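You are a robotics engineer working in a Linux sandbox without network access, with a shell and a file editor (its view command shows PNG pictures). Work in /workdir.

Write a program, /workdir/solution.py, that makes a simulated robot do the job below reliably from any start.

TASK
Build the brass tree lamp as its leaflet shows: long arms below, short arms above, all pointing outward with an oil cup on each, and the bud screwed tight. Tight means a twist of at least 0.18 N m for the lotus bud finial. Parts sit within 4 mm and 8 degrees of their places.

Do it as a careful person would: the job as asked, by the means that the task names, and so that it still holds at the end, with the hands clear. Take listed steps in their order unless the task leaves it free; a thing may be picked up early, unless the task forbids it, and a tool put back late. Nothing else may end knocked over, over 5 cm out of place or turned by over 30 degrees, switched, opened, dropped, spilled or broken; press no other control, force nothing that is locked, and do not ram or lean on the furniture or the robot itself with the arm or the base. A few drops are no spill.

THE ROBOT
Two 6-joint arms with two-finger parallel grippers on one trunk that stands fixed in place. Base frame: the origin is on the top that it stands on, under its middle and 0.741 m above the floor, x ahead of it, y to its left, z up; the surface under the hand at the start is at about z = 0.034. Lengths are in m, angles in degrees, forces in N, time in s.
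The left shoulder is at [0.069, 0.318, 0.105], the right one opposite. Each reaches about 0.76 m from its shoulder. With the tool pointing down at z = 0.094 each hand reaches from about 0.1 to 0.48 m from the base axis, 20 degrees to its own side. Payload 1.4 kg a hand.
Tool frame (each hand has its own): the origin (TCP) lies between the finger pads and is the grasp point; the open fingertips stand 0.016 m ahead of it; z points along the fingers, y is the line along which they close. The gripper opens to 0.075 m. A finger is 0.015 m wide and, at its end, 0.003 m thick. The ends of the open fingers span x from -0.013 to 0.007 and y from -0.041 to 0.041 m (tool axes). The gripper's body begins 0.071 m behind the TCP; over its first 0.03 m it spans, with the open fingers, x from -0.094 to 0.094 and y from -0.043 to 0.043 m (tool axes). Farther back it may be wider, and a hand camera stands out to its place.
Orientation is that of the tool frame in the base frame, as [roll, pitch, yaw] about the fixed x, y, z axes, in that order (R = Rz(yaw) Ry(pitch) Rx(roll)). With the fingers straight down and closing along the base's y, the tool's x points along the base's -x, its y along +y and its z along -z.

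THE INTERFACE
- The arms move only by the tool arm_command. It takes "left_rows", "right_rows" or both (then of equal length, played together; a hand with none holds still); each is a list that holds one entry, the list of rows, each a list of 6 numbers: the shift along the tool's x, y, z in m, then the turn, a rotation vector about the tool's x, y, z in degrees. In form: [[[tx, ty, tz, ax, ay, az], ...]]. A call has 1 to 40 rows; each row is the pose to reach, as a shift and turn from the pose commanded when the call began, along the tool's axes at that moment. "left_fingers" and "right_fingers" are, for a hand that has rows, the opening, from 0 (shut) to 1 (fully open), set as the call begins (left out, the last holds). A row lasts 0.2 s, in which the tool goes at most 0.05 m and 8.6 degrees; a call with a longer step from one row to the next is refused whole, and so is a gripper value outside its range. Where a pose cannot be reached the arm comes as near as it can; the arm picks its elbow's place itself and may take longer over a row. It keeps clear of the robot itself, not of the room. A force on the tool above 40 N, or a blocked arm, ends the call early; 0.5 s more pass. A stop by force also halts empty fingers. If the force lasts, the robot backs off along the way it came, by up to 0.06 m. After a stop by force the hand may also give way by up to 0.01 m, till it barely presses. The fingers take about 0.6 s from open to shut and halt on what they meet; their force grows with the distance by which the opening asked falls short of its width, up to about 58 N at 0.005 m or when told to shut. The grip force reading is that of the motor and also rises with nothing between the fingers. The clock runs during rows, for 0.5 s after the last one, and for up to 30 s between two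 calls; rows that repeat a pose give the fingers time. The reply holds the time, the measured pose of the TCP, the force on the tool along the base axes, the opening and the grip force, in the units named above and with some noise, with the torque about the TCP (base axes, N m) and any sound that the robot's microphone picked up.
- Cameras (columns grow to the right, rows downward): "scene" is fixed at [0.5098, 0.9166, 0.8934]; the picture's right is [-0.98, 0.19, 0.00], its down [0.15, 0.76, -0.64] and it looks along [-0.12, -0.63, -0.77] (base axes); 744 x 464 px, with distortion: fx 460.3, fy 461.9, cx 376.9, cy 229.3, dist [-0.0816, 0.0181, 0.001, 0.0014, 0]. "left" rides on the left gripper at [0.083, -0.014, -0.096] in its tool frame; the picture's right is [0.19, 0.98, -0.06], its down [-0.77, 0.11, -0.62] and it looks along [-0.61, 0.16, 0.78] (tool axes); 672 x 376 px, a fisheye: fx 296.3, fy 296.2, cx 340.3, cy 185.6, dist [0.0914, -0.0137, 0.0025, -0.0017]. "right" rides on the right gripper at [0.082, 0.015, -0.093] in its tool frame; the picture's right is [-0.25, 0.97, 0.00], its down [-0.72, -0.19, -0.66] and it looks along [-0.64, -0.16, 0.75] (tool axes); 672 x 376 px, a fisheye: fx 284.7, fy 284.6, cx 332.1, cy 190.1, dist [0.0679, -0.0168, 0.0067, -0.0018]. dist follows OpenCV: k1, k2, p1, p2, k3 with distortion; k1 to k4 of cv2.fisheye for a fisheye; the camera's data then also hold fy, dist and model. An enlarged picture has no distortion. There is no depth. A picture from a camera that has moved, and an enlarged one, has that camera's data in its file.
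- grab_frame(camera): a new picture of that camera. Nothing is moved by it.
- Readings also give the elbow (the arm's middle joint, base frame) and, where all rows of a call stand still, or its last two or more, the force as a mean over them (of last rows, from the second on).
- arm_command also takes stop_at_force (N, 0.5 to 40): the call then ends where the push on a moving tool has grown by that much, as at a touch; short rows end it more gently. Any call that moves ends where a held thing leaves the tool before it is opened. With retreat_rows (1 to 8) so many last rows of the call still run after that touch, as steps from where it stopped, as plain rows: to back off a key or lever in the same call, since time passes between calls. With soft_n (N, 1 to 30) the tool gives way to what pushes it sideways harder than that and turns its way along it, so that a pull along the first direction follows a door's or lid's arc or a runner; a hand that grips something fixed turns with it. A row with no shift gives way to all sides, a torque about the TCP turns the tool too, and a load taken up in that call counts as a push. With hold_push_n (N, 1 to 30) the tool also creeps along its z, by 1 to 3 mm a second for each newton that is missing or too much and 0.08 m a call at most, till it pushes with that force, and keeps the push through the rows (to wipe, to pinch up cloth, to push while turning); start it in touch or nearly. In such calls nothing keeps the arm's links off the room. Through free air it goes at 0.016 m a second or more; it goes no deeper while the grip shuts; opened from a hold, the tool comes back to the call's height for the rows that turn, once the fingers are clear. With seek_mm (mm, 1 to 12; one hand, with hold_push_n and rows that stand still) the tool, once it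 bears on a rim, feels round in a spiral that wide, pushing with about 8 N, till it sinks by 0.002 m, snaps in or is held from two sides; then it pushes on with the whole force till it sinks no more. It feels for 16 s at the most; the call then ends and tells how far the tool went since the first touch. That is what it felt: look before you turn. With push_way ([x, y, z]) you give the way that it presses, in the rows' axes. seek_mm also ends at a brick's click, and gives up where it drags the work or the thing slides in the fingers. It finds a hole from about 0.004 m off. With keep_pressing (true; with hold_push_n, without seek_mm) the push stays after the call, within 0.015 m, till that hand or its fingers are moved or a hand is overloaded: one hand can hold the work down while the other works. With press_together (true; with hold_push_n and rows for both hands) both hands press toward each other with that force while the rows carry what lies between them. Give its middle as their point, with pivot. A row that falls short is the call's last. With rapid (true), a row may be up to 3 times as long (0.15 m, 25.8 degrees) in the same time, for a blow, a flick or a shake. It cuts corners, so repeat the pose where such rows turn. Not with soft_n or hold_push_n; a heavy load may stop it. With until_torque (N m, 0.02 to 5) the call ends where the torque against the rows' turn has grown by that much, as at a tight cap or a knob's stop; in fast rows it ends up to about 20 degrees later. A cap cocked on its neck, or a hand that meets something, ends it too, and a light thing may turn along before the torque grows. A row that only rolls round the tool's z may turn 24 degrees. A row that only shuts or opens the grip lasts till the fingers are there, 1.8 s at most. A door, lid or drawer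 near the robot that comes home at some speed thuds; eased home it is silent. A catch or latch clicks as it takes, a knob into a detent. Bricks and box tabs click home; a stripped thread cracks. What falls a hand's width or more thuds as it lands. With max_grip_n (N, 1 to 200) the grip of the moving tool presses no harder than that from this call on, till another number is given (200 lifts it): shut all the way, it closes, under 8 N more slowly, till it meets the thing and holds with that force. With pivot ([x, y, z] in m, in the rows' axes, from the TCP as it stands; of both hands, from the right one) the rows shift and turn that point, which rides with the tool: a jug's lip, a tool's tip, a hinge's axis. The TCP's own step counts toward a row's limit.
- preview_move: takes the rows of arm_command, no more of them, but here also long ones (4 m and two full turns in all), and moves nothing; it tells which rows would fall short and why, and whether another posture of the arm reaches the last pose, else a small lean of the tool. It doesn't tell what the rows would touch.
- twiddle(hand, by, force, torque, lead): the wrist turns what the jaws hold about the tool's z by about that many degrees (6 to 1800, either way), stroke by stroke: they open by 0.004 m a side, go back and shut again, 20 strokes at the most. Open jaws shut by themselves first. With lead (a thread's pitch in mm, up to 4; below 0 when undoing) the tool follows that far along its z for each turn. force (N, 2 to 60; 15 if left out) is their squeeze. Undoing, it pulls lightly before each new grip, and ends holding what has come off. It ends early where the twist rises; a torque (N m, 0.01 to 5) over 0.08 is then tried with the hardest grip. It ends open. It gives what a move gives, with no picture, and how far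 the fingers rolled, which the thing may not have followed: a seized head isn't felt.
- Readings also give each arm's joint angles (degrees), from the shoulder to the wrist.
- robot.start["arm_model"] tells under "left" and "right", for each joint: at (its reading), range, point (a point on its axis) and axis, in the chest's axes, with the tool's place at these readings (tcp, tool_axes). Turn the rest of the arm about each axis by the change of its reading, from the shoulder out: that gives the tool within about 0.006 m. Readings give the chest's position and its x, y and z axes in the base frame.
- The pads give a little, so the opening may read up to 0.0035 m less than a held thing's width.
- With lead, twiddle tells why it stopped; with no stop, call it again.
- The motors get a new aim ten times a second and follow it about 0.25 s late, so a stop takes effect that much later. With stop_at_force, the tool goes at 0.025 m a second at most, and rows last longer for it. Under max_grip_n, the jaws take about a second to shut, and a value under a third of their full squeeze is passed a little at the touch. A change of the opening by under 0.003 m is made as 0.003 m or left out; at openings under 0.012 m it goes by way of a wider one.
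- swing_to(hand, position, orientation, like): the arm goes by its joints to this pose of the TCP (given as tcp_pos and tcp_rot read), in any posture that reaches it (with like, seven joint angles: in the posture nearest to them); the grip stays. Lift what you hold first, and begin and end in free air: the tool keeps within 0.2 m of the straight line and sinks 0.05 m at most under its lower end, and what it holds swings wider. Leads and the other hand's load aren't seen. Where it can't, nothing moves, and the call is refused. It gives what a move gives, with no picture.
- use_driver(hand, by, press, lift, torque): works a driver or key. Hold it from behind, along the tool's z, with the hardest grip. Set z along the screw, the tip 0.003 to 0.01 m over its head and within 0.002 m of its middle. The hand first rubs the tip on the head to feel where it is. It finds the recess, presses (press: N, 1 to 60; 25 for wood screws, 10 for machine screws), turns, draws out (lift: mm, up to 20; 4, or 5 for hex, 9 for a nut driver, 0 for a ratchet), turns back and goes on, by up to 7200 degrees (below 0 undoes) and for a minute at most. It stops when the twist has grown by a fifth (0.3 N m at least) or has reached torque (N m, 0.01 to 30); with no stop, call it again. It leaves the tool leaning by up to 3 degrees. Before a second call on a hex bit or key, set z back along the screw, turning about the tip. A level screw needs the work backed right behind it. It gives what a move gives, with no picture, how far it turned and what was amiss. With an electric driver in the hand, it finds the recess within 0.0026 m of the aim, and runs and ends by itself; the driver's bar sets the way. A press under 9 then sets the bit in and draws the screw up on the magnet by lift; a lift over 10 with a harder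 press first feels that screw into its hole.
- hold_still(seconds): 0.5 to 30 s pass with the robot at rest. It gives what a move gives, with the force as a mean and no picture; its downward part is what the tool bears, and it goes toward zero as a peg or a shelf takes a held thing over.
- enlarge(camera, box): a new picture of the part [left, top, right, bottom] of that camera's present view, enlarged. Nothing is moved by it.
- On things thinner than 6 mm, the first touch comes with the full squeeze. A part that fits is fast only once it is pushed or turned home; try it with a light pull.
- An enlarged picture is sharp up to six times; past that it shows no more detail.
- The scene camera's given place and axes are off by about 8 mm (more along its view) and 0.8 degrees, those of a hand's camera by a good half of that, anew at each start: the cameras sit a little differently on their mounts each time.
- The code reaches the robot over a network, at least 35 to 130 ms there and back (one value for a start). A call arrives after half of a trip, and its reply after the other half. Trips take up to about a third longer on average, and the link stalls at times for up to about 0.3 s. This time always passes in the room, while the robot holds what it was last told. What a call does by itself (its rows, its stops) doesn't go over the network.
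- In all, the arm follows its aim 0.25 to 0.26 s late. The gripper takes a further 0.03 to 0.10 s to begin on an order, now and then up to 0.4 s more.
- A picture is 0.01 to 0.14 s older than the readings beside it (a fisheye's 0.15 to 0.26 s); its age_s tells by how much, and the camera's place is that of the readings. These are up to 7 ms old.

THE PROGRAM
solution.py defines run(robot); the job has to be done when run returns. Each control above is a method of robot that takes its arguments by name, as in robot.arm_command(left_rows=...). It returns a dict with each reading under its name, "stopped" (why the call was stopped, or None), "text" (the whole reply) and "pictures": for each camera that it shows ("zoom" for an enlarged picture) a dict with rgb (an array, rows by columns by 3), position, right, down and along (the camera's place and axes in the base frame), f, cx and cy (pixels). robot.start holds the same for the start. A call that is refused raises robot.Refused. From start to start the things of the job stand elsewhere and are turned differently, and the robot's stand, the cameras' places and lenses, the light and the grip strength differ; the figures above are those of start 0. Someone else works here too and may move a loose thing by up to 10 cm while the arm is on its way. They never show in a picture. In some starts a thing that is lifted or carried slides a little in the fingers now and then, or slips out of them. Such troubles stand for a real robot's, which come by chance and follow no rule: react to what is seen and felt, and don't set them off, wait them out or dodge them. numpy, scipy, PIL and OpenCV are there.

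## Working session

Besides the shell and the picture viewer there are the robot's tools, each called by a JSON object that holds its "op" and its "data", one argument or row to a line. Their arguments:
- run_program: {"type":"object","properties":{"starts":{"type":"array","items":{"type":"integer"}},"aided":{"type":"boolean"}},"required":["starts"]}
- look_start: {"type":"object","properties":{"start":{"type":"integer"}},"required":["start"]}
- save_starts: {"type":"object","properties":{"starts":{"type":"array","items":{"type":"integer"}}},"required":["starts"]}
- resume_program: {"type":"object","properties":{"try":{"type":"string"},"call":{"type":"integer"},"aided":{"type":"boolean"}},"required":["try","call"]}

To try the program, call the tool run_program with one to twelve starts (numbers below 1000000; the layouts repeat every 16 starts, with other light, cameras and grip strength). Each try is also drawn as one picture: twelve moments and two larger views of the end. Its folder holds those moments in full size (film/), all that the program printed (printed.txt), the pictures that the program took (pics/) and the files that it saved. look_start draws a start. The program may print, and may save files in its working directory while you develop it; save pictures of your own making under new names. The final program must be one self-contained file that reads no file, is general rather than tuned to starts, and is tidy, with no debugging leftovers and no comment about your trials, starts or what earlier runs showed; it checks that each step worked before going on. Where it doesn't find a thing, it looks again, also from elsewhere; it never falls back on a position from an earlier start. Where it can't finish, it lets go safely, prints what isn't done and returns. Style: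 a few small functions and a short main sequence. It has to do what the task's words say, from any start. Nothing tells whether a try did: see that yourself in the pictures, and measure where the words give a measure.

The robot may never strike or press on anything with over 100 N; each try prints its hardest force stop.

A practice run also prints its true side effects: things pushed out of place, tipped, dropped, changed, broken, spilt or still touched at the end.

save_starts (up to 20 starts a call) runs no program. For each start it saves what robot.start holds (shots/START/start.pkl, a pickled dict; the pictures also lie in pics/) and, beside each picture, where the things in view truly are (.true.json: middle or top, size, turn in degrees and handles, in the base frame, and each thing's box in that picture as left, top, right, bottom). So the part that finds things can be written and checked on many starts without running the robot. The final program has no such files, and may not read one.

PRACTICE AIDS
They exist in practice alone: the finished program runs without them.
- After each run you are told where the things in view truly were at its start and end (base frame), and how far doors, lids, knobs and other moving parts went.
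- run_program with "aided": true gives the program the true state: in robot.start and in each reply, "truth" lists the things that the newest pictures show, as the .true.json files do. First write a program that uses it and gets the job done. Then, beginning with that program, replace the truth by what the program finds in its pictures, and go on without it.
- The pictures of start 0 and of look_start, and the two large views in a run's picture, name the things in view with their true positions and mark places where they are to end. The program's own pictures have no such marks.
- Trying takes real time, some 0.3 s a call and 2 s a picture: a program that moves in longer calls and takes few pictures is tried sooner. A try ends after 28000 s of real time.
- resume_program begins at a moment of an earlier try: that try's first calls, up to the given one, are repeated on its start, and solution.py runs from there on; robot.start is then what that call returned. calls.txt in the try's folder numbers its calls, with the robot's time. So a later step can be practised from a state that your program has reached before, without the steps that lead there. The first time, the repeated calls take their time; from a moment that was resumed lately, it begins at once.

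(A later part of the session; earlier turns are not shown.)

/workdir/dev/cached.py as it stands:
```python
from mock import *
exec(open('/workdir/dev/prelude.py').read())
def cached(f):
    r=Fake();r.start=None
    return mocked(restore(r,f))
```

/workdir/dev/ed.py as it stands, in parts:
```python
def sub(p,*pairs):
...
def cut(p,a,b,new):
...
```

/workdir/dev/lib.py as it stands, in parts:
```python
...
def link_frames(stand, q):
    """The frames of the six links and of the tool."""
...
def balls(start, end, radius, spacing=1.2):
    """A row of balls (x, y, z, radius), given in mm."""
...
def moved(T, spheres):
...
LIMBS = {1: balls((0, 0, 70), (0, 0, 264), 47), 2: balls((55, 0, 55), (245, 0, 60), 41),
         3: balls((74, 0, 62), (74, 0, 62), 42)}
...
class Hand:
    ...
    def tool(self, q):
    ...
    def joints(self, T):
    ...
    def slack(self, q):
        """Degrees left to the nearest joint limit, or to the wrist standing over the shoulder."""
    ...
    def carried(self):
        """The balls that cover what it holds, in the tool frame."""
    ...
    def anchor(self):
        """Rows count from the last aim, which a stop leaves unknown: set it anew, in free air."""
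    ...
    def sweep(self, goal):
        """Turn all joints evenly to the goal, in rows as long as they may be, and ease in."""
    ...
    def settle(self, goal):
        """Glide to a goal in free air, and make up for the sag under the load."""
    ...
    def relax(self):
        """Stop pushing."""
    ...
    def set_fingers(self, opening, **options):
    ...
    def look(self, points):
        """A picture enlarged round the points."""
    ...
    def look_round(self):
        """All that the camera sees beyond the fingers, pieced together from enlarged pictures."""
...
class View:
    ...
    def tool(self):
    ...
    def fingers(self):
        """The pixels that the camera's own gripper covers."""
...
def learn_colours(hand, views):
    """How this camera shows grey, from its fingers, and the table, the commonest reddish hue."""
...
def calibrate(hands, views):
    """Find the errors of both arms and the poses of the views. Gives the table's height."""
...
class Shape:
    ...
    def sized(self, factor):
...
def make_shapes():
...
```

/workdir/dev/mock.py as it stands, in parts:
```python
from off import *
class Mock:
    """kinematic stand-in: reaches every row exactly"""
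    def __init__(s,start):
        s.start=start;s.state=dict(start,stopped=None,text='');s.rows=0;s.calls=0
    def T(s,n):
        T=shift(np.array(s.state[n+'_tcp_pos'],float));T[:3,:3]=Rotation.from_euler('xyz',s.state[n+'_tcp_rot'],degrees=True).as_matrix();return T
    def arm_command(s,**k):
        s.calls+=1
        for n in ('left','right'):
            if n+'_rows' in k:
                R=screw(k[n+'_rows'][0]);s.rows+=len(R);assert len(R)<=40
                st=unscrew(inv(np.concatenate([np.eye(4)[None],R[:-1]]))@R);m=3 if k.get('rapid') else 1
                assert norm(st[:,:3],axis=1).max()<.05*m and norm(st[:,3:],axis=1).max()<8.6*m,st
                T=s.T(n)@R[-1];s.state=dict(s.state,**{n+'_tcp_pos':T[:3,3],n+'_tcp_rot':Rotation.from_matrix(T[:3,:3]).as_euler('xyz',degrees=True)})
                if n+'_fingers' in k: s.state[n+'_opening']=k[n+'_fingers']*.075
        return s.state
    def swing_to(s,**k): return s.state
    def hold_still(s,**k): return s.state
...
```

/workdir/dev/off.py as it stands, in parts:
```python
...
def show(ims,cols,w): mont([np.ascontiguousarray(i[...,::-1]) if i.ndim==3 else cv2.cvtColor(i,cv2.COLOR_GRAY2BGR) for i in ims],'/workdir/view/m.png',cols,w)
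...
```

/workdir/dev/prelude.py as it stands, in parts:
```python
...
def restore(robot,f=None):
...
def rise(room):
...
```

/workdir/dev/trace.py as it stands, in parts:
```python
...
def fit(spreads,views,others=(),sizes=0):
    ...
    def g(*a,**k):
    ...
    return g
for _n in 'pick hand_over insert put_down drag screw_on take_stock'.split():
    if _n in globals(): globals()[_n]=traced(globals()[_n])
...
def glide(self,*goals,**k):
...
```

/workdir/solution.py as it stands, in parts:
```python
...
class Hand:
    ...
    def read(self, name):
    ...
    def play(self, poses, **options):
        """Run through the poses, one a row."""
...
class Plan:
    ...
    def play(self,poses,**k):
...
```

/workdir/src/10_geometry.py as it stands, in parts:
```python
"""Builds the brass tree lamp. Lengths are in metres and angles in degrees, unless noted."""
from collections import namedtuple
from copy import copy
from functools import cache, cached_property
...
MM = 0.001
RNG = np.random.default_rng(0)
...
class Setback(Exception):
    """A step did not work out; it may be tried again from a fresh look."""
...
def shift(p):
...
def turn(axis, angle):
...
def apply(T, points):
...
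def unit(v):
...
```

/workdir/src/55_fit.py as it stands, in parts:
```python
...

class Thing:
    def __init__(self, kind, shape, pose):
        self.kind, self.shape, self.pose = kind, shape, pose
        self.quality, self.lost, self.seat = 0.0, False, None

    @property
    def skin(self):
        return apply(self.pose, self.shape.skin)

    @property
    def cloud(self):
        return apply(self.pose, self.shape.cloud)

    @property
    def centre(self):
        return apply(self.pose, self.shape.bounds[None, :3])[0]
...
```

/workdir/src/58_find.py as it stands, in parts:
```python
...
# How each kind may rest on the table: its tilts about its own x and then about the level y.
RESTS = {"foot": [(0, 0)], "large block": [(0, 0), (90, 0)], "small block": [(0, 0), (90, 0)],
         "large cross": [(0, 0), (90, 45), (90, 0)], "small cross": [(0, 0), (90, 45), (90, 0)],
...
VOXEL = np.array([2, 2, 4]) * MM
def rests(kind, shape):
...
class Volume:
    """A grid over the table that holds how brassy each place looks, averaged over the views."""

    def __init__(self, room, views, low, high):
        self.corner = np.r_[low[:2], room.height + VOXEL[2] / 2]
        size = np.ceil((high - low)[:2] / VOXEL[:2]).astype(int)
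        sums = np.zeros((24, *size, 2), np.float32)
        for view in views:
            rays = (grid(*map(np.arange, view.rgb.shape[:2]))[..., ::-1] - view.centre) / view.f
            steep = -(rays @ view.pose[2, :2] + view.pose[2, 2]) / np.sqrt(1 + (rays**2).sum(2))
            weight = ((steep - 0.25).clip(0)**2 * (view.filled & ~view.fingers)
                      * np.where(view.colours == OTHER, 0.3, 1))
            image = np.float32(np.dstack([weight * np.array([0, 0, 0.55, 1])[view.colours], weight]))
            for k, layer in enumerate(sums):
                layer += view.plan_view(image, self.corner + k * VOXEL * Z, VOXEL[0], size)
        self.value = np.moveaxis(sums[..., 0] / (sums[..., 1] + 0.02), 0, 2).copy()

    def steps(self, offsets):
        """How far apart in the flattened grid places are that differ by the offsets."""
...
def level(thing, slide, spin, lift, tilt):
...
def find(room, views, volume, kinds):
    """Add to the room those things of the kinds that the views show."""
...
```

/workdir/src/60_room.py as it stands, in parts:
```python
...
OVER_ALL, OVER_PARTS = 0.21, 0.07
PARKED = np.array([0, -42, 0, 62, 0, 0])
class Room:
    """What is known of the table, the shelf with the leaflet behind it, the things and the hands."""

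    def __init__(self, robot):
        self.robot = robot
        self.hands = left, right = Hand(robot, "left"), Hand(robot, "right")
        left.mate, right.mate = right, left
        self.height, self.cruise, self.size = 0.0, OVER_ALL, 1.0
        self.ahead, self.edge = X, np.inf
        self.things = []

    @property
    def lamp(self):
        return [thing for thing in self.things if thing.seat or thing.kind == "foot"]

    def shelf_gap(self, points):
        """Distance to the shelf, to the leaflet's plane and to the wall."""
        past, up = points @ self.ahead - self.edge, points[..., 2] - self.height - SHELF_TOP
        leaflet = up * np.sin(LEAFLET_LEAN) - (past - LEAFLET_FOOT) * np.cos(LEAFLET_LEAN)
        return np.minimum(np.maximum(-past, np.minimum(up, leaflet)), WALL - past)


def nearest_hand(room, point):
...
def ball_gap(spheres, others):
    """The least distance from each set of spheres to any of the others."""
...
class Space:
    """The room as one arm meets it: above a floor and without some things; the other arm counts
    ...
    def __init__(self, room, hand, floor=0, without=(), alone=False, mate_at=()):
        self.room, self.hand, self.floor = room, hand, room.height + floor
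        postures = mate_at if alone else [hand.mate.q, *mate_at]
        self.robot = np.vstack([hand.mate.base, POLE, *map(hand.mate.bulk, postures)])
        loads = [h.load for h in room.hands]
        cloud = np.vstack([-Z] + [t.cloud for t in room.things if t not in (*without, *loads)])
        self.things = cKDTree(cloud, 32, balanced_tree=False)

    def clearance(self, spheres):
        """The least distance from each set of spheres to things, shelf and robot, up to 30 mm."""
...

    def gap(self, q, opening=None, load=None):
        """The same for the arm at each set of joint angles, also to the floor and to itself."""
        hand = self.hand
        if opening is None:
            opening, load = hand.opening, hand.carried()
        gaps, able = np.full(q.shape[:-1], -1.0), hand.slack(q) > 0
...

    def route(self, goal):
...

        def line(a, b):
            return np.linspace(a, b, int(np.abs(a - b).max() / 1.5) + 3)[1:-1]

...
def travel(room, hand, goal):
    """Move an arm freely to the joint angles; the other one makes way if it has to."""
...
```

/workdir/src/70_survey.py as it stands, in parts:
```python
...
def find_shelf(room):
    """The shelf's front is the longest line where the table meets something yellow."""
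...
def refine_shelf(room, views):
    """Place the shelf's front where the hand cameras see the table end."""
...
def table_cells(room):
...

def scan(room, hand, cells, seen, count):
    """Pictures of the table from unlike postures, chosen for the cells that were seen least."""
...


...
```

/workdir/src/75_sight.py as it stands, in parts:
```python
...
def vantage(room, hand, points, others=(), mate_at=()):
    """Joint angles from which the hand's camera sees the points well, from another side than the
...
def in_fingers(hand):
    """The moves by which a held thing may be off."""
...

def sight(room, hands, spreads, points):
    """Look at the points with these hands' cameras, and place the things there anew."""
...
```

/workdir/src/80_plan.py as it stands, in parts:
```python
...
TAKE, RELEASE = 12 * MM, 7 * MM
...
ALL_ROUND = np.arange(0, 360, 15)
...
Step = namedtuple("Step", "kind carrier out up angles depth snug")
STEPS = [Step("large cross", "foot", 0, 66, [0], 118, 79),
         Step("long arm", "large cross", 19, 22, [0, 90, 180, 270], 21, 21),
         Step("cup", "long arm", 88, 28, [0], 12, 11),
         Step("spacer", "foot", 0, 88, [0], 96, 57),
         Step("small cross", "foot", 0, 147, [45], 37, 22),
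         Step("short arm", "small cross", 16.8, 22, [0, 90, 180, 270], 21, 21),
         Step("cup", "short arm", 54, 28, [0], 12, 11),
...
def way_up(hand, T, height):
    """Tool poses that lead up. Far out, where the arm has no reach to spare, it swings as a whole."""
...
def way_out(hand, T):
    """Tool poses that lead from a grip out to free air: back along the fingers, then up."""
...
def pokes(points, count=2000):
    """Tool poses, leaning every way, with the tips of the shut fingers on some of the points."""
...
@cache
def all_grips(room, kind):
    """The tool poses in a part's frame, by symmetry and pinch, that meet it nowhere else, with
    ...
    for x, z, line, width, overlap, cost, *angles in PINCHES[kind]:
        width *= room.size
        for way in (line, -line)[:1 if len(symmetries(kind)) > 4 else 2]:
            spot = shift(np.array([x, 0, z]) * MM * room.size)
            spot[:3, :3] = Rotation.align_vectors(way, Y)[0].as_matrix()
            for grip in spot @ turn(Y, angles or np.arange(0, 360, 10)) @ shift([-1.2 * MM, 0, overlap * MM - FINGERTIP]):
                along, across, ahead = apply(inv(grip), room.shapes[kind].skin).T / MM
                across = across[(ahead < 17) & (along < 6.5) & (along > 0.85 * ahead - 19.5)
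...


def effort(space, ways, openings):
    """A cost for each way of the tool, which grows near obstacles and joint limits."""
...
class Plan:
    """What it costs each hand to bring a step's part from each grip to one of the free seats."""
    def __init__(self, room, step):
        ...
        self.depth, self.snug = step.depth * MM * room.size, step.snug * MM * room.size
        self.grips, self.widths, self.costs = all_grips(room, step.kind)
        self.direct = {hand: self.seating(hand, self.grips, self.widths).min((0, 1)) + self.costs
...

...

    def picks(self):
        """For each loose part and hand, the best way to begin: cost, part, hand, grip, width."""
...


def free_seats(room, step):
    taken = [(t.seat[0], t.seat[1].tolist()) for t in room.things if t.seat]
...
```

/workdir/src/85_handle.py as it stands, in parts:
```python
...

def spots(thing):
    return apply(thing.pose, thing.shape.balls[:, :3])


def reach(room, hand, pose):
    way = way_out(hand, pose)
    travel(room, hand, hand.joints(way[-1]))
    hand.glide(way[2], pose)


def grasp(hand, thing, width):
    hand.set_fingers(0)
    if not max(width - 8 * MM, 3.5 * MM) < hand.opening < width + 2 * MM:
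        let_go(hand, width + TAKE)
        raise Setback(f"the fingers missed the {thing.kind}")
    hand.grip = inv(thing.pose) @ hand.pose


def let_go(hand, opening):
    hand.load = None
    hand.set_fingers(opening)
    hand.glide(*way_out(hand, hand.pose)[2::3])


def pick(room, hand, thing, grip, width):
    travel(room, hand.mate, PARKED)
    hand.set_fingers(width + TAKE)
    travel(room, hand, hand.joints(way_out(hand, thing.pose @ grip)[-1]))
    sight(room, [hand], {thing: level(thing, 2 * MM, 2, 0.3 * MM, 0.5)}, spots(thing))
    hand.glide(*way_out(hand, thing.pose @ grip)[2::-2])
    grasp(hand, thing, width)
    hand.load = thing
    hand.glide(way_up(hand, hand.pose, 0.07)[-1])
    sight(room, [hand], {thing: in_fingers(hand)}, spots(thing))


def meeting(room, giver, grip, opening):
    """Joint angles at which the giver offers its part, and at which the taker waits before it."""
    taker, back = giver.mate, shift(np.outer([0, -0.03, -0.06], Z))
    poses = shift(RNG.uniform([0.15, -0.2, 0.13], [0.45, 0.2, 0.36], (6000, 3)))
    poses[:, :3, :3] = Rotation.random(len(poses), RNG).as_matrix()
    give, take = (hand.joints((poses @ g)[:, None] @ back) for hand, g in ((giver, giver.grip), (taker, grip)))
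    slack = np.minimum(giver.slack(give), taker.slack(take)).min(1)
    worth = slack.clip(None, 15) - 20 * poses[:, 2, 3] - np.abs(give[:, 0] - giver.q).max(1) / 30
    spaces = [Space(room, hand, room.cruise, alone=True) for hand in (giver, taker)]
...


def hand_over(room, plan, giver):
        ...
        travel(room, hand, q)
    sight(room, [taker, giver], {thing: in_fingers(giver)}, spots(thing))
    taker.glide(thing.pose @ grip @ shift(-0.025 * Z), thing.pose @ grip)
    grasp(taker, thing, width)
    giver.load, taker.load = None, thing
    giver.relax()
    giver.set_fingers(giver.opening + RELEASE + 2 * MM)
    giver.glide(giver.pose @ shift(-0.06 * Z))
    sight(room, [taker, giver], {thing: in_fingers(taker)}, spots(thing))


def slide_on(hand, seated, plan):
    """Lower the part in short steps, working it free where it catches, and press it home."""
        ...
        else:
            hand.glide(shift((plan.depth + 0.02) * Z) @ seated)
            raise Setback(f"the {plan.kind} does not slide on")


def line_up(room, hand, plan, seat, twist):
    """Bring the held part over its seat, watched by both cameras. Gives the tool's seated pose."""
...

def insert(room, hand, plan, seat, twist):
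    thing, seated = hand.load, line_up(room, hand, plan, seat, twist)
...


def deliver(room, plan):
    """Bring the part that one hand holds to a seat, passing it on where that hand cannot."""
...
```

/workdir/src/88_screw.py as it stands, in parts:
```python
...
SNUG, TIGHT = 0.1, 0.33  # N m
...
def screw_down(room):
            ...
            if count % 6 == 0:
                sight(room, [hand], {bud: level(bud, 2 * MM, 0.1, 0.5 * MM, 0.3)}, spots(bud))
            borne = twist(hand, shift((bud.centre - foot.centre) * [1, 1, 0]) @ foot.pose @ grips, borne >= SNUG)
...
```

```bash
cd /workdir
cat > src/87_clear.py <<'EOF'
# ---------------------------------------------------------------- bringing parts within easy reach

def ease(room, points):
    """How well the hands get at places: best at half an arm's reach, away from lamp and shelf."""
    radius = cdist(points[:, :2], [hand.stand[:2, 3] for hand in room.hands]).min(1)
    return (norm((points - room.lamp[0].centre)[:, :2], axis=1).clip(0, 0.25)
            - (np.abs(radius - 0.38) - 0.08).clip(0) - (points @ room.ahead - room.edge + 0.12).clip(0))


def put_down(room, hand):
    """Lay the held part on a free spot between the places where things were first seen."""
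    thing, count = hand.load, 1500
    places = (RNG.dirichlet([1, 1], count)[..., None] * RNG.choice(room.places, (count, 2))).sum(1)
    lying = [shift(-(rest @ [*thing.shape.bounds[:3], 1])[:3] * [1, 1, 0]) @ rest
             for rest in rests(thing.kind, thing.shape)]
    rest = RNG.integers(0, 2, count)
    poses = shift(places) @ turn(Z, RNG.uniform(0, 360, count)) @ np.array(lying)[rest]
    space = Space(room, hand, -2 * MM, alone=True)
    gaps = space.clearance(moved(poses, thing.shape.balls + [0, 0, 0, 0.01]))
    costs = (effort(space, way_out(hand, poses @ hand.grip), hand.opening + TAKE) + np.where(gaps > 0, 0, np.inf)
             - 60 * gaps - 30 * ease(room, places) + 10 * rest * ("arm" not in thing.kind))
    if np.isinf(costs.min()):
        raise Setback(f"the {thing.kind} cannot be laid down as it is held")
    reach(room, hand, poses[costs.argmin()] @ hand.grip)
    let_go(hand, hand.opening + TAKE)
    thing.lost = False
    sight(room, [hand], {thing: level(thing, 3 * MM, 4, MM, 2)})


def drag(room, thing):
    """Pull a part that no hand can grip toward an easier place, with the tips of the shut fingers."""
    moves = np.vstack([length * turn(Z, ALL_ROUND)[:, :3, 0] for length in (0.04, 0.08)])
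    path = shift(moves[:, None] * np.linspace(0.25, 1, 4)[:, None]) @ thing.pose
    gaps = Space(room, room.hands[0], without=[thing], alone=True).clearance(moved(path, thing.shape.balls))
    gains = ease(room, thing.centre + moves) + gaps[:, -1] + 0.1 * (gaps.min(1) > 0)
    low, options = thing.cloud[thing.cloud[:, 2] < room.height + 8 * MM] * [1, 1, 0], []
    for i, hand in product(np.argsort(-gains)[:16:2], room.hands):
        way = unit(moves[i])
        middle = low[np.argsort(np.abs(np.cross(low - thing.cloud.mean(0), way)[:, 2]))[:len(low) // 3]]
        tips = middle - RNG.uniform(8 * MM, 35 * MM, (len(middle), 1)) * way + (room.height + 3.5 * MM) * Z
        starts = pokes(tips, 600)
        pulls = shift(np.outer([0.5, 1], moves[i] + 0.01 * way)) @ starts[:, None]
        costs = (effort(Space(room, hand, -2 * MM, alone=True), way_up(hand, shift(-0.02 * Z) @ starts, 0.06), 0)
                 + effort(Space(room, hand, -2 * MM, [thing], alone=True), pulls, 0) + 3 * starts[:, 2, 2])
        options.append((costs.min() - 40 * gains[i], hand, starts[costs.argmin()], pulls[costs.argmin(), -1]))
    cost, hand, start, end = min(options, key=first)
    if np.isinf(cost):
        raise Setback(f"no hand reaches the {thing.kind}")
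    travel(room, hand.mate, PARKED)
    hand.set_fingers(0)
    travel(room, hand, hand.joints(way_up(hand, start, 0.07)[-1]))
    sight(room, [hand], {thing: level(thing, 2 * MM, 2, 0.6 * MM, 0.5)})
    thing.lost = True
    hand.settle(way_up(hand, start, 0.07)[0])
    hand.glide(start)
    hand.glide(end, way_up(hand, end, 0.07)[-1])


def shelve(room, thing):
    """Move a part, or else the one that is in its way, to an easier place."""
    cost, hand, grip, width = best_pick(room, thing)
    if np.isinf(cost):
        cost, hand, grip, width = best_pick(bare(room, []), thing)
        if np.isfinite(cost):
            body = hand.body(hand.joints(way_out(hand, thing.pose @ grip)), width + TAKE).reshape(-1, 4)
            other = min(set(room.loose) - {thing}, key=lambda t: ball_gap(body, moved(t.pose, t.shape.balls)))
            cost, hand, grip, width = best_pick(room, other)
            thing = other if np.isfinite(cost) else thing
    if np.isinf(cost):
        return drag(room, thing)
    pick(room, hand, thing, grip, width)
    put_down(room, hand)


def bare(room, steps):
    """The room as it would be without the loose parts, and with these steps done."""
    later = copy(room)
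    later.things = [thing for thing in room.things if thing not in room.loose]
    for step in steps:
        for seat in free_seats(later, step):
            later.things.append(Thing(step.kind, room.shapes[step.kind], seat[0].pose @ seat[1], seat))
    return later


def hemmed_in(room):
    """The parts that the hands would not get at, once the lamp has grown."""
    for thing in room.loose:
        if not thing.handy:
            last = max(i for i, step in enumerate(STEPS) if step.kind == thing.kind)
            thing.handy = np.isfinite(best_pick(bare(room, STEPS[:last + 1]), thing)[0])
    return [thing for thing in room.loose if not thing.handy]
EOF
cat > src/90_main.py <<'EOF'
# ---------------------------------------------------------------- keeping track, and the job

PARTS = ["large cross", "spacer", "small cross", "bud"] + 4 * ["long arm", "short arm", "cup", "cup"]


def missing(room):
    return list((Counter(PARTS) - Counter(thing.kind for thing in room.things)).elements())


def first_look(room):
    """Calibrate the arms on the table's grain, and find the shelf, the foot and the parts."""
    find_shelf(room)
    views = survey(room)
    room.height = calibrate(room.hands, views)
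    refine_shelf(room, views)
    volume, room.shapes = Volume(room, views, table_cells(room)), make_shapes()
    find(room, views, volume, ["foot"])
    if not room.things:
        raise Setback("the lamp's foot is not to be seen")
    room.size = room.things[0].shape.size
    room.shapes = {kind: shape.sized(room.size) for kind, shape in room.shapes.items()}
    find(room, views, volume, ["large block", "small block"])
    find(room, views, volume, PARTS)
    room.places = np.array([(*thing.centre[:2], room.height) for thing in room.things])
    room.cruise = OVER_PARTS


def look_about(room, middle, radius, count):
    """New pictures of the table round a place, and the missing parts that they show."""
    cells = table_cells(room)
    cells = cells[norm((cells - middle)[:, :2], axis=1) < radius]
    hands = [hand for hand in room.hands if radius > 0.5 or hand is nearest_hand(room, middle)]
    for hand in room.hands:
        travel(room, hand, PARKED)
    views = scan(room, hands, cells, count)
    if missing(room):
        find(room, views, Volume(room, views, cells), missing(room))
    return views


def review_lamp(room):
    """See where the lamp stands now, and whether each part is still on its seat."""
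    foot = room.lamp[0]
    views = look_about(room, foot.centre, 0.2, 6)
    top = max(room.lamp, key=lambda thing: thing.pose[2, 3] * ("cross" in thing.kind))
    for thing, slide, spin in ((foot, 0.04, 0.1), (top, 0.5 * MM, 12)):
        moved_thing = copy(thing)
        fit({moved_thing: level(thing, slide, spin, 0.1 * MM, 0.01)}, views)
        move = moved_thing.pose @ inv(thing.pose)
        for part in room.lamp * bool(moved_thing.quality > 0.15):
            part.pose = move @ part.pose
    foot.lost = False
    for part in room.lamp[1:]:
        if part.kind == "cup" or "arm" in part.kind:
            seen = copy(part)
            fit({seen: level(part, MM, 1, MM, 1)}, views, set(room.things) - {part})
            part.lost |= seen.quality < 0.3 or norm(seen.centre - part.centre) > 4 * MM
        if part.lost and not inspect(room, part):
            part.seat = None


def inspect(room, part):
    """Whether a close look, or else another from elsewhere, shows the part on its seat."""
    eyes = []
    for _ in range(3):
        for hand in room.hands:
            travel(room, hand, vantage(room, hand, spots(part), eyes, [hand.mate.q]))
            eyes.append((hand.pose @ hand.mount)[:3, 3])
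        with suppress(Setback):
            part.pose = part.seat[0].pose @ part.seat[1]
            check_seat(room, part, part.seat)
            return True
    return False


def take_stock(room):
    """Find again whatever is not where it was thought to be."""
    for hand in room.hands:
        if hand.load and room.failures % 3 == 0:
            put_down(room, hand)
    if any(thing.lost for thing in room.lamp):
        review_lamp(room)
    for thing in [thing for thing in room.loose if thing.lost]:
        room.things.remove(thing)
        look_about(room, thing.centre, 0.2, 5)


def advance(room, step):
    """Make way for the step, or else bring one more of its parts to a seat."""
    if not room.held and step.kind in missing(room):
        look_about(room, room.lamp[0].centre, 2, 10)
        if step.kind not in [thing.kind for thing in room.loose]:
            raise Setback(f"no {step.kind} is to be seen")
    if not room.held and (things := hemmed_in(room)):
        return shelve(room, things[room.failures % len(things)])
    plan = Plan(room, step)
    if not room.held:
        picks = [(*best_pick(room, thing, plan.to_go), thing) for thing in room.loose if thing.kind == step.kind]
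        cost, hand, grip, width, thing = min(picks, key=first)
        if np.isinf(cost):
            return shelve(room, picks[room.failures % len(picks)][-1])
        pick(room, hand, thing, grip, width)
    deliver(room, plan)


def work(room):
    """Do the next piece of the job. Gives whether all is done."""
    if not room.things:
        first_look(room)
    take_stock(room)
    if steps := [step for step in STEPS if free_seats(room, step)]:
        advance(room, steps[0])
    elif room.twist < TIGHT:
        room.twist = screw_down(room)
        room.lamp[0].lost = True
    else:
        return True
    return False


def run(robot):
    room = Room(robot)
    for _ in range(120):
        try:
            if room.failures > 12 or work(room):
                break
            room.failures = 0
        except (Setback, robot.Refused) as setback:
            print(f"Setback: {setback}")
            room.failures += 1
    for hand in room.hands:
        with suppress(Setback, robot.Refused):
            if hand.load:
                put_down(room, hand)
            travel(room, hand, PARKED)
    left = Counter(PARTS) - Counter(thing.kind for thing in room.lamp)
    if left or room.twist < TIGHT:
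        print(f"Not done: {''.join(f'{n} x {kind} not fitted, ' for kind, n in left.items())}"
              f"the bud's twist is {room.twist:.2f} N m.")
    else:
        print(f"The lamp is built, and the bud bore {room.twist:.2f} N m.")
EOF
cd dev && python3 - <<'EOF'
from ed import *
sub('src/10_geometry.py',('from collections import namedtuple\n','from collections import Counter, namedtuple\nfrom contextlib import suppress\n'))
cut('src/55_fit.py','class Thing:','    @property','''class Thing:
    """A thing in the room. Once fitted, a part has a seat: its carrier, and its pose on that."""

    def __init__(self, kind, shape, pose, seat=None):
        self.kind, self.shape, self.pose, self.seat = kind, shape, pose, seat
        self.quality, self.lost, self.handy = 0.0, False, False

''')
sub('src/58_find.py',('def __init__(self, room, views, low, high):\n        self.corner = np.r_[low[:2], room.height + VOXEL[2] / 2]\n        size = np.ceil((high - low)[:2] / VOXEL[:2]).astype(int)',
 'def __init__(self, room, views, cells):\n        self.corner = np.r_[cells.min(0)[:2] - 0.02, room.height + VOXEL[2] / 2]\n        size = np.ceil((np.ptp(cells, axis=0)[:2] + 0.04) / VOXEL[:2]).astype(int)'))
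sub('src/60_room.py',('''        self.things = []
''','''        self.things, self.places, self.shapes = [], [], {}
        self.twist, self.failures = 0.0, 0
'''),('    def shelf_gap(','''    @property
    def held(self):
        return [hand.load for hand in self.hands if hand.load]

    @property
    def loose(self):
        return [t for t in self.things if t.kind in PARTS and not t.seat and t not in self.held]

    def shelf_gap('''),('''        loads = [h.load for h in room.hands]
''',''),('(*without, *loads)','(*without, *room.held)'))
cut('src/60_room.py','    def gap(self','        def line(','''    def gaps(self, q, opening=None, load=None):
        """The same for the arm at each set of joint angles, then to the floor and to itself."""
        hand = self.hand
        if opening is None:
            opening, load = hand.opening, hand.carried()
        gaps, able = np.full((*q.shape[:-1], 4), -1.0), hand.slack(q) > 0
        if able.any():
            body = hand.body(q[able], opening, load)
            front = body[:, :-sum(map(len, LIMBS.values()))]
            beside = moved(inv(link_frames(hand.stand, q[able])[1]), front)
            gaps[able] = np.c_[self.clearance(body), (front[..., 2] - front[..., 3]).min(1) - self.floor,
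                               ball_gap(front, hand.base), ball_gap(beside, LIMBS[1]) - 0.01]
        return gaps

    def gap(self, q, opening=None):
        return self.gaps(q, opening).min(-1)

    def route(self, goal):
        """Joint angles to pass on the way to the goal: the shortest free way in a random net."""
        ends = np.array([self.hand.q, goal])
        tight = self.gaps(ends).clip(-0.1) - MM

        def free(q):
            needed = (tight + 0.7 * MM * cdist(q, ends)[..., None]).min(1).clip(None, 0.015)
            return (self.gaps(q) > needed).all(1)

''')
cut('src/70_survey.py','def scan(',None,'''def outlooks(room, hand, cells, seen, count):
    """Unlike postures to look at the table from, chosen for the cells that were seen least."""
    q = RNG.uniform([-100, -55, -65, 0, -70, -112], [100, 65, 60, 84, 70, 112], (60000, 6))
    cameras = hand.tool(q) @ hand.mount
    q = q[(cameras[:, 2, 2] < -0.3) & (np.abs(cameras[:, 2, 3] - 0.34) < 0.07)][:2500]
    q = q[Space(room, hand, room.cruise).gap(q) > 0.02]
    cameras = hand.tool(q) @ hand.mount
    x, y, z = np.moveaxis(apply(inv(cameras), cells), -1, 0)
    distance = np.sqrt(x * x + y * y + z * z)
    cover = (cameras[:, 2, 3:] / distance - 0.5).clip(0, 0.3) / 0.3
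    cover *= (y > -0.7 * z) & (y < 0.1 * z) & (np.abs(x) < 1.3 * z)
    goals = []
    for _ in range(count):
        best = (cover @ 0.5**seen * cdist(q, [hand.q, *goals]).min(1).clip(0, 60)).argmax()
        goals.append(q[best])
        seen += cover[best]
    return goals


def scan(room, hands, cells, count):
    """So many pictures of the cells from each of the hands."""
    seen, views = np.zeros(len(cells)), []
    for hand in hands:
        goals = outlooks(room, hand, cells, seen, count)
        while goals:
            with suppress(Setback):
                travel(room, hand, goals.pop(np.abs(goals - hand.q).sum(1).argmin()))
                views.append(hand.look_round())
        travel(room, hand, PARKED)
    if len(views) < 0.6 * count * len(hands):
        raise Setback("the arms find no way to look at the table")
    return views


def survey(room):
    for hand in room.hands:
        hand.anchor()
        hand.sweep(hand.q + [0, -12, -10, 0, 0, 0])
        hand.sweep([hand.q[0], *PARKED[1:]])
    views = scan(room, room.hands, table_cells(room), 13)
    for hand in room.hands:
        learn_colours(hand, [view for view in views if view.hand is hand])
    return views
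''')
cut('src/75_sight.py','def sight(',None,'''def spots(thing):
    return apply(thing.pose, thing.shape.balls[:, :3])


def sight(room, hands, spreads, points=None):
    """Look at the points, or else at the first thing, and place the things there anew."""
    views = [hand.look(spots(next(iter(spreads))) if points is None else points) for hand in hands]
    before, results = [thing.pose for thing in spreads], []
    for wider in (1, 2.5, 5):
        fit({thing: wider * spread for thing, spread in spreads.items()}, views, room.things)
        worst = min(spreads, key=lambda thing: thing.quality)
        results.append((worst.quality - 0.02 * wider, worst, [thing.pose for thing in spreads]))
        for thing, pose in zip(spreads, before):
            thing.pose = pose
        if worst.quality > 0.5:
            break
    quality, worst, poses = max(results, key=first)
    if quality < 0.25:
        worst.lost = True
        raise Setback(f"the {worst.kind} is not where it should be")
    for thing, pose in zip(spreads, poses):
        thing.pose, thing.lost = pose, False
    for hand in room.hands:
        if hand.load in spreads:
            hand.grip = inv(hand.load.pose) @ hand.pose
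''')
sub('src/80_plan.py',('def all_grips(room, kind):','def all_grips(kind, shape):'),('width *= room.size','width *= shape.size'),('* MM * room.size)\n            spot','* MM * shape.size)\n            spot'),('room.shapes[kind].skin','shape.skin'),
 ('all_grips(room, step.kind)','all_grips(step.kind, room.shapes[step.kind])'))
cut('src/80_plan.py','    def picks(self)','def free_seats','''
def best_pick(room, thing, to_go=None):
    """The cost, hand, grip and width of the best way to take up a part; after failures, another."""
    (grips, widths, holds), options = all_grips(thing.kind, room.shapes[thing.kind]), []
    for hand in room.hands:
        ways = np.concatenate([way_out(hand, thing.pose @ grips), way_up(hand, thing.pose @ grips, 0.07)], -3)
        costs = (effort(Space(room, hand, -2 * MM, alone=True), ways, widths + TAKE) + 0.2 * holds
                 + (to_go[hand] if to_go else 0) + 0.4 * room.failures * RNG.random(len(holds)))
        best = np.unravel_index(costs.argmin(), costs.shape)
        options.append((costs[best], hand, grips[best], widths[best[1]]))
    return min(options, key=first)


''')
cut('src/85_handle.py','def spots(','def reach(','')
cut('src/85_handle.py','def grasp(','def meeting(','''def grasp(hand, thing, width):
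    hand.set_fingers(0)
    if not max(width - 8 * MM, 3.5 * MM) < hand.opening < width + 2 * MM:
        hand.set_fingers(width + TAKE)
        raise Setback(f"the fingers missed the {thing.kind}")
    hand.grip = inv(thing.pose) @ hand.pose


def let_go(hand, opening):
    hand.load = None
    hand.set_fingers(opening)
    hand.glide(*way_out(hand, hand.pose)[2::3])


def pick(room, hand, thing, grip, width):
    travel(room, hand.mate, PARKED)
    hand.set_fingers(width + TAKE)
    travel(room, hand, hand.joints(way_out(hand, thing.pose @ grip)[-1]))
    sight(room, [hand], {thing: level(thing, 2 * MM, 2, 0.6 * MM, 0.5)})
    try:
        hand.glide(*way_out(hand, thing.pose @ grip)[2::-2])
        sight(room, [hand], {thing: level(thing, 1.5 * MM, 1.5, 0.4 * MM, 0.5)})
        if norm((hand.pose - thing.pose @ grip)[:3, 3]) > 5 * MM:
            raise Setback(f"the {thing.kind} has moved")
        grasp(hand, thing, width)
    except Setback:
        let_go(hand, width + TAKE)
        raise
    hand.load = thing
    hand.glide(way_up(hand, hand.pose, 0.07)[-1])
    sight(room, [hand], {thing: in_fingers(hand)})


''')
sub('src/85_handle.py',('{thing: in_fingers(giver)}, spots(thing))','{thing: in_fingers(giver)})'),('{thing: in_fingers(taker)}, spots(thing))','{thing: in_fingers(taker)})'),
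('''    taker.glide(thing.pose @ grip @ shift(-0.025 * Z), thing.pose @ grip)
    grasp(taker, thing, width)
''','''    try:
        taker.glide(thing.pose @ grip @ shift(-0.025 * Z), thing.pose @ grip)
        grasp(taker, thing, width)
    except Setback:
        taker.glide(taker.pose @ shift(-0.06 * Z))
        raise
'''),('''            hand.glide(shift((plan.depth + 0.02) * Z) @ seated)
            raise Setback(f"the {plan.kind} does not slide on")''','''            raise Setback(f"the {plan.kind} does not slide on")'''))
cut('src/85_handle.py','def insert(','def deliver(','''def check_seat(room, thing, seat):
    carrier, place = seat
    seen = [thing] if carrier.kind == "foot" else [thing, carrier]
    sight(room, room.hands, {part: level(part, MM, 2, MM, 1) for part in seen})
    off = inv(carrier.pose @ place) @ thing.pose
    if norm(off[:3, 3]) > 3.5 * MM or off[2, 2] < np.cos(np.radians(7)):
        thing.lost = True
        raise Setback(f"the {thing.kind} is not on its seat")


def insert(room, hand, plan, seat, twist):
    thing, seated = hand.load, line_up(room, hand, plan, seat, twist)
    try:
        slide_on(hand, seated, plan)
        hand.relax()
        check_seat(room, thing, seat)
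    except Setback:
        thing.seat = None if hand.load else seat
        hand.glide(shift((plan.depth + 0.02) * Z) @ seated)
        raise
    thing.seat = seat
    let_go(hand, hand.opening + RELEASE + MM)
    check_seat(room, thing, seat)


''')
sub('src/88_screw.py',(', 0.3)}, spots(bud))',', 0.3)})'))
sub('dev/trace.py',("'pick hand_over insert put_down drag screw_on take_stock'","'pick hand_over insert put_down drag screw_down review_lamp inspect look_about shelve first_look'"))
EOF
cat t_all.py all.sh; sed -n '/^def calibrated/,$p' off.py | head -50; cat ../build.py; ls -d ../runs/01[1356]_*; cd ..; python3 build.py lib
```

```text
from off import *
np.set_printoptions(precision=1)
for f in sys.argv[1:]:
    p=spath(f);t0=time.process_time()
    room,views,truth=calibrated(p);room.shapes=make_shapes()
    s=truth[0]['size'][2]/.184;refine_shelf(room,views)
    vol=Volume(room,views,np.array([-.1,-.75]),np.array([.95,.8]))
    tr=find(room,views,vol,['foot']);k=room.things[0].shape.size;room.shapes={n:sh.sized(k) for n,sh in room.shapes.items()}
    tr=find(room,views,vol,['large block','small block'])
    K=['large cross','small cross','spacer','bud']+4*['long arm','short arm','cup','cup']
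    tr+=find(room,views,vol,K)
    K+=['large block','small block','foot']
    for t in room.things: K.remove(t.kind)
    print(f,'%.3f'%(k/s),K,' '.join(f'{t.kind[:2]}{t.quality:.2f}' for t in room.things if t.quality<.55),'| rejected',' '.join(f'{t.kind[:2]}{t.quality:.2f}' for t in tr if t.quality>.22 and not overlaps(t,room.things)),'%.0fs'%(time.process_time()-t0),'up',sum('arm' in t.kind and t.pose[2,2]>.9 for t in room.things))
    pickle.dump([(t.kind,t.pose,t.shape.size) for t in room.things],open(p.replace('survey','things'),'wb'))
#!/bin/bash
# usage: all.sh script.py  -> runs over all surveyed starts in two processes
export OMP_NUM_THREADS=1 OPENBLAS_NUM_THREADS=1
python3 $1 ${A:-6 12 16 17 18 19 20 21} > /tmp/o1 2>&1 & python3 $1 ${B:-23 24 26 27 29 30 31} > /tmp/o2 2>&1; wait; cat /tmp/o1 /tmp/o2
def calibrated(path):
    import os
    room,views,truth=load_survey(path);c=path.replace('survey.pkl','poses.pkl')
    if not os.path.exists(c):
        h=calibrate(room.hands,views);pickle.dump((h,[v.pose for v in views],[hd.errors for hd in room.hands]),open(c,'wb'))
    room.height,poses,errs=pickle.load(open(c,'rb'))
    for hd,e in zip(room.hands,errs): hd.set_errors(e)
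    for v,p in zip(views,poses): v.pose=p
    return room,views,truth
def mosaic(room,views,step=.002):
    acc=0;W=0;n=(int(1.05/step),int(1.5/step));G=grid(np.arange(n[0])*step-.1,np.arange(n[1])*step-.7,[0])[:,:,0]
    for v in views:
        im=v.plan_view(np.dstack([v.rgb,(~v.fingers&(v.rgb.max(2)>0))]).astype(np.float32),[-.1,-.7,room.height+.01],step,n)
        w=(im[...,3]>.99)*(unit(v.eye-G)[...,2])**20;acc=acc+im[...,:3]*w[...,None];W=W+w
    im=(acc/(W[...,None]+1e-12)).astype(np.uint8)
    im[np.abs(G@room.ahead-room.edge)<step/2]=(0,255,255)
    for t in room.things:
        u=((t.skin[::25,:2]-[-.1,-.7])/step+.5).astype(int).clip(0,np.array(n)-1)
        if 'block' in t.kind or t.kind=='foot': cv2.polylines(im,[cv2.convexHull(u[:,::-1].astype(np.int32))],True,(0,255,0))
        else: im[u[:,0],u[:,1]]={'cup':(0,0,255),'long arm':(0,255,0),'short arm':(0,255,255),'large cross':(255,0,0),'small cross':(255,0,255)}.get(t.kind,(255,255,255))
    return im
def furnished(f):
    p=sorted(glob.glob(f'/workdir/runs/0*_start{f}/things.pkl'))[0];room,views,truth=calibrated(p.replace('things','survey'))
    s,ts=pickle.load(open(p,'rb'));room.shapes=make_shapes();room.scale=s
    for sh in room.shapes.values(): sh.resize(s)
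    room.things=[Thing(k,room.shapes[k],T) for k,T in ts]
    return room,views
def spath(f): return glob.glob(f'/workdir/runs/01[1356]_start{f}/survey.pkl')[0]
def furnished(f,name='things'):
    p=spath(f);room,views,truth=calibrated(p);base=make_shapes();refine_shelf(room,views)
    room.things=[Thing(k,base[k].sized(s),T) for k,T,s in pickle.load(open(p.replace('survey',name),'rb'))]
    room.size=room.things[0].shape.size;room.shapes={k:sh.sized(room.size) for k,sh in base.items()};room.truth=truth
    return room,views
from scipy.optimize import least_squares
def resect(room,views,v,G=None,search=45):
    P0=v.pose;G=G or [grain(w,room.height) for w in views]
    for search in (search,8):
        g=grain(v,room.height);A=[];B=[]
        for w,gj in zip(views,G):
            if w is not v:
                for spot in sorted(g[2]&gj[2]):
                    try: o=patch_offset(gj,g,np.array(spot),search)
                    except Exception: o=None
                    if o is not None: A.append([*np.array(spot)*MM,room.height]);B.append(v.project(np.array([*(spot+o)*MM,room.height])))
        A=np.array(A);B=np.array(B)
        if len(A)<5: v.pose=P0;return None
        def r(x): v.pose=P0@screw(x*[1e-3,1e-3,1e-3,1,1,1]);return (v.project(A)-B).ravel()
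        s=least_squares(r,np.zeros(6),loss='soft_l1');s=least_squares(r,s.x,loss='cauchy');r(s.x)
    P=v.pose;v.pose=P0
    return P,len(A),np.median(np.abs(s.fun)),A
import glob,sys
body='\n\n'.join(open(f).read().rstrip('\n')+'\n' for f in sorted(glob.glob('/workdir/src/*.py')))
open('/workdir/dev/lib.py','w').write(body)
if sys.argv[1:]!=['lib']:
    open('/workdir/solution.py','w').write(body+''.join('\n\n'+open(f).read() for f in sys.argv[1:]))
../runs/011_start12
../runs/011_start6
../runs/013_start16
../runs/013_start17
../runs/013_start18
../runs/013_start19
../runs/013_start20
../runs/013_start21
../runs/013_start23
../runs/015_start18
../runs/015_start24
../runs/015_start25
../runs/015_start26
../runs/015_start27
../runs/015_start29
../runs/015_start30
../runs/015_start31
../runs/016_start16
```

```bash
cd /workdir/dev && cat > main_c.py <<'EOF'
_run=run
def run(robot):
    global Room,first_look
    room=restore(robot);things=room.things;Room=lambda r:room
    room.places=np.array([(*t.centre[:2],room.height) for t in things])
    rise(room)
    _run(robot)
EOF
cat > dry.py <<'EOF'
"""dry run of solution.py on the kinematic mock, without vision"""
from cached import *
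import os,traceback
for f in sys.argv[1:]:
    os.makedirs(f'/tmp/dry_start{f}',exist_ok=True);os.chdir(f'/tmp/dry_start{f}')
    G={};exec(compile(open('/workdir/solution.py').read(),'/workdir/solution.py','exec'),G)
    def sight(room,hands,spreads,p=None):
        for t in spreads: t.lost=False
    def grasp(hand,thing,w,**k): hand.set_fingers(w);hand.grip=inv(thing.pose)@hand.pose
    def review(room):
        for t in room.lamp: t.lost=False
    _drag=G['drag'];_gl=G['Hand'].glide;last=[]
    def gl(self,*g,**k):
        last[:]=[(g[0]-self.goal)[:3,3]];_gl(self,*g,**k)
    G['Hand'].glide=gl
    def drag(room,t):
        _drag(room,t);t.lost=False;t.pose=shift(last[0]*.7)@t.pose;G['log']('dragged',last[0])
    def twist(h,arc,g): h.glide(arc[0]);h.play(arc[::3]);return .4
    def look(*a): raise SystemExit('missing')
    G.update(sight=sight,grasp=grasp,review_lamp=review,drag=drag,twist=twist,look_about=look)
    m=Mock(pickle.load(open(f'/workdir/cache/{f}.pkl','rb'))['start']);t0=time.process_time()
    try: G['run'](m)
    except SystemExit as e: print(e)
    except Exception: traceback.print_exc()
    L=open('log.txt').read()
    print('==',f,'cpu %.0f'%(time.process_time()-t0),'calls',m.calls,'rows',m.rows,{k:L.count(' '+k+' ')-L.count('glide '+k) for k in 'pick hand_over insert put_down drag'.split()},flush=True)
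EOF
cd .. && python3 build.py dev/prelude.py dev/trace.py dev/main_c.py && cd dev && A="12 18" B="23 21" timeout 570 ./all.sh dry.py
```

```text
Traceback (most recent call last):
  File "/workdir/dev/dry.py", line 22, in <module>
    try: G['run'](m)
         ~~~~~~~~^^^
  File "/workdir/solution.py", line 2020, in run
    _run(robot)
    ~~~~^^^^^^^
  File "/workdir/solution.py", line 1931, in run
    with suppress(Setback, robot.Refused):
                           ^^^^^^^^^^^^^
AttributeError: 'Mock' object has no attribute 'Refused'
== 12 cpu 159 calls 466 rows 3705 {'pick': 21, 'hand_over': 6, 'insert': 20, 'put_down': 1, 'drag': 0}
Traceback (most recent call last):
  File "/workdir/dev/dry.py", line 22, in <module>
    try: G['run'](m)
         ~~~~~~~~^^^
  File "/workdir/solution.py", line 2020, in run
    _run(robot)
    ~~~~^^^^^^^
  File "/workdir/solution.py", line 1931, in run
    with suppress(Setback, robot.Refused):
                           ^^^^^^^^^^^^^
AttributeError: 'Mock' object has no attribute 'Refused'
== 18 cpu 143 calls 470 rows 3715 {'pick': 21, 'hand_over': 6, 'insert': 20, 'put_down': 1, 'drag': 2}
Traceback (most recent call last):
  File "/workdir/solution.py", line 1924, in run
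    if room.failures > 12 or work(room):
                             ~~~~^^^^^^
  File "/workdir/solution.py", line 1911, in work
    advance(room, steps[0])
    ~~~~~~~^^^^^^^^^^^^^^^^
  File "/workdir/solution.py", line 1894, in advance
    return shelve(room, things[room.failures % len(things)])
  File "/workdir/solution.py", line 1990, in g
    return f(*a,**k)
  File "/workdir/solution.py", line 1702, in shelve
    return drag(room, thing)
  File "/workdir/dev/dry.py", line 17, in drag
    _drag(room,t);t.lost=False;t.pose=shift(last[0]*.7)@t.pose;G['log']('dragged',last[0])
    ~~~~~^^^^^^^^
  File "/workdir/solution.py", line 1990, in g
    return f(*a,**k)
  File "/workdir/solution.py", line 1680, in drag
    raise Setback(f"no hand reaches the {thing.kind}")
Setback: no hand reaches the long arm

During handling of the above exception, another exception occurred:

Traceback (most recent call last):
  File "/workdir/dev/dry.py", line 22, in <module>
    try: G['run'](m)
         ~~~~~~~~^^^
  File "/workdir/solution.py", line 2020, in run
    _run(robot)
    ~~~~^^^^^^^
  File "/workdir/solution.py", line 1927, in run
    except (Setback, robot.Refused) as setback:
                     ^^^^^^^^^^^^^
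AttributeError: 'Mock' object has no attribute 'Refused'
== 23 cpu 14 calls 28 rows 267 {'pick': 1, 'hand_over': 0, 'insert': 0, 'put_down': 1, 'drag': 3}
Traceback (most recent call last):
  File "/workdir/solution.py", line 1924, in run
    if room.failures > 12 or work(room):
                             ~~~~^^^^^^
  File "/workdir/solution.py", line 1911, in work
    advance(room, steps[0])
    ~~~~~~~^^^^^^^^^^^^^^^^
  File "/workdir/solution.py", line 1894, in advance
    return shelve(room, things[room.failures % len(things)])
  File "/workdir/solution.py", line 1990, in g
    return f(*a,**k)
  File "/workdir/solution.py", line 1702, in shelve
    return drag(room, thing)
  File "/workdir/dev/dry.py", line 17, in drag
    _drag(room,t);t.lost=False;t.pose=shift(last[0]*.7)@t.pose;G['log']('dragged',last[0])
    ~~~~~^^^^^^^^
  File "/workdir/solution.py", line 1990, in g
    return f(*a,**k)
  File "/workdir/solution.py", line 1680, in drag
    raise Setback(f"no hand reaches the {thing.kind}")
Setback: no hand reaches the cup

During handling of the above exception, another exception occurred:

Traceback (most recent call last):
  File "/workdir/dev/dry.py", line 22, in <module>
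    try: G['run'](m)
         ~~~~~~~~^^^
  File "/workdir/solution.py", line 2020, in run
    _run(robot)
    ~~~~^^^^^^^
  File "/workdir/solution.py", line 1927, in run
    except (Setback, robot.Refused) as setback:
                     ^^^^^^^^^^^^^
AttributeError: 'Mock' object has no attribute 'Refused'
== 21 cpu 10 calls 5 rows 30 {'pick': 0, 'hand_over': 0, 'insert': 0, 'put_down': 0, 'drag': 1}
```

```bash
cd /workdir/dev && sed -i 's/^class Mock:/class Mock:\n    Refused=type("Refused",(Exception,),{})/' mock.py && sed -i 's/Volume(room,views,np.array(\[-.1,-.75\]),np.array(\[.95,.8\]))/Volume(room,views,table_cells(room))/' t_all.py && ls ../runs/015_start25 && sed -n '/^def load_survey/,/^def show/p' off.py && time ./all.sh t_all.py
```

```text
calls.txt
film
film.png
pics
printed.txt
solution.py
def load_survey(path):
    start,pics,ahead,edge,truth=pickle.load(open(path,'rb'))
    r=Fake();r.start=start;room=Room(r);room.ahead,room.edge=ahead,edge
    hands={h.name:h for h in room.hands};views=[]
    for n,p,o in pics:
        hands[n].opening=o;views.append(View(hands[n],p));views[-1].other_arm=hands[n].mate.body(PARKED*1.,.075)
    for h in room.hands: learn_colours(h,[v for v in views if v.hand is h][:13])
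    return room,views,start.get('truth')
def show(ims,cols,w): mont([np.ascontiguousarray(i[...,::-1]) if i.ndim==3 else cv2.cvtColor(i,cv2.COLOR_GRAY2BGR) for i in ims],'/workdir/view/m.png',cols,w)
6 0.996 []  | rejected  29s up 1
12 1.001 []  | rejected  27s up 0
16 1.003 ['small cross'] lo0.50 | rejected sm0.28 26s up 0
17 0.998 ['long arm', 'cup']  | rejected la0.25 la0.30 sm0.32 sm0.30 26s up 0
18 1.001 []  | rejected la0.22 sm0.25 34s up 0
19 1.000 ['large cross']  | rejected sm0.40 39s up 0
20 1.002 ['short arm']  | rejected sm0.22 bu0.22 36s up 0
21 0.998 [] sm0.52 lo0.42 lo0.37 | rejected  34s up 0
23 1.003 []  | rejected la0.24 sm0.24 sm0.24 sm0.26 33s up 0
24 1.002 ['long arm']  | rejected  28s up 0
26 1.002 []  | rejected  27s up 0
27 1.001 []  | rejected  27s up 1
29 0.998 [] la0.38 sm0.31 | rejected  35s up 0
30 0.999 ['large cross', 'long arm']  | rejected sm0.26 34s up 0
31 1.002 ['long arm', 'short arm']  | rejected sm0.26 37s up 0
real	4m15.550s
user	7m47.756s
sys	0m4.936s
```

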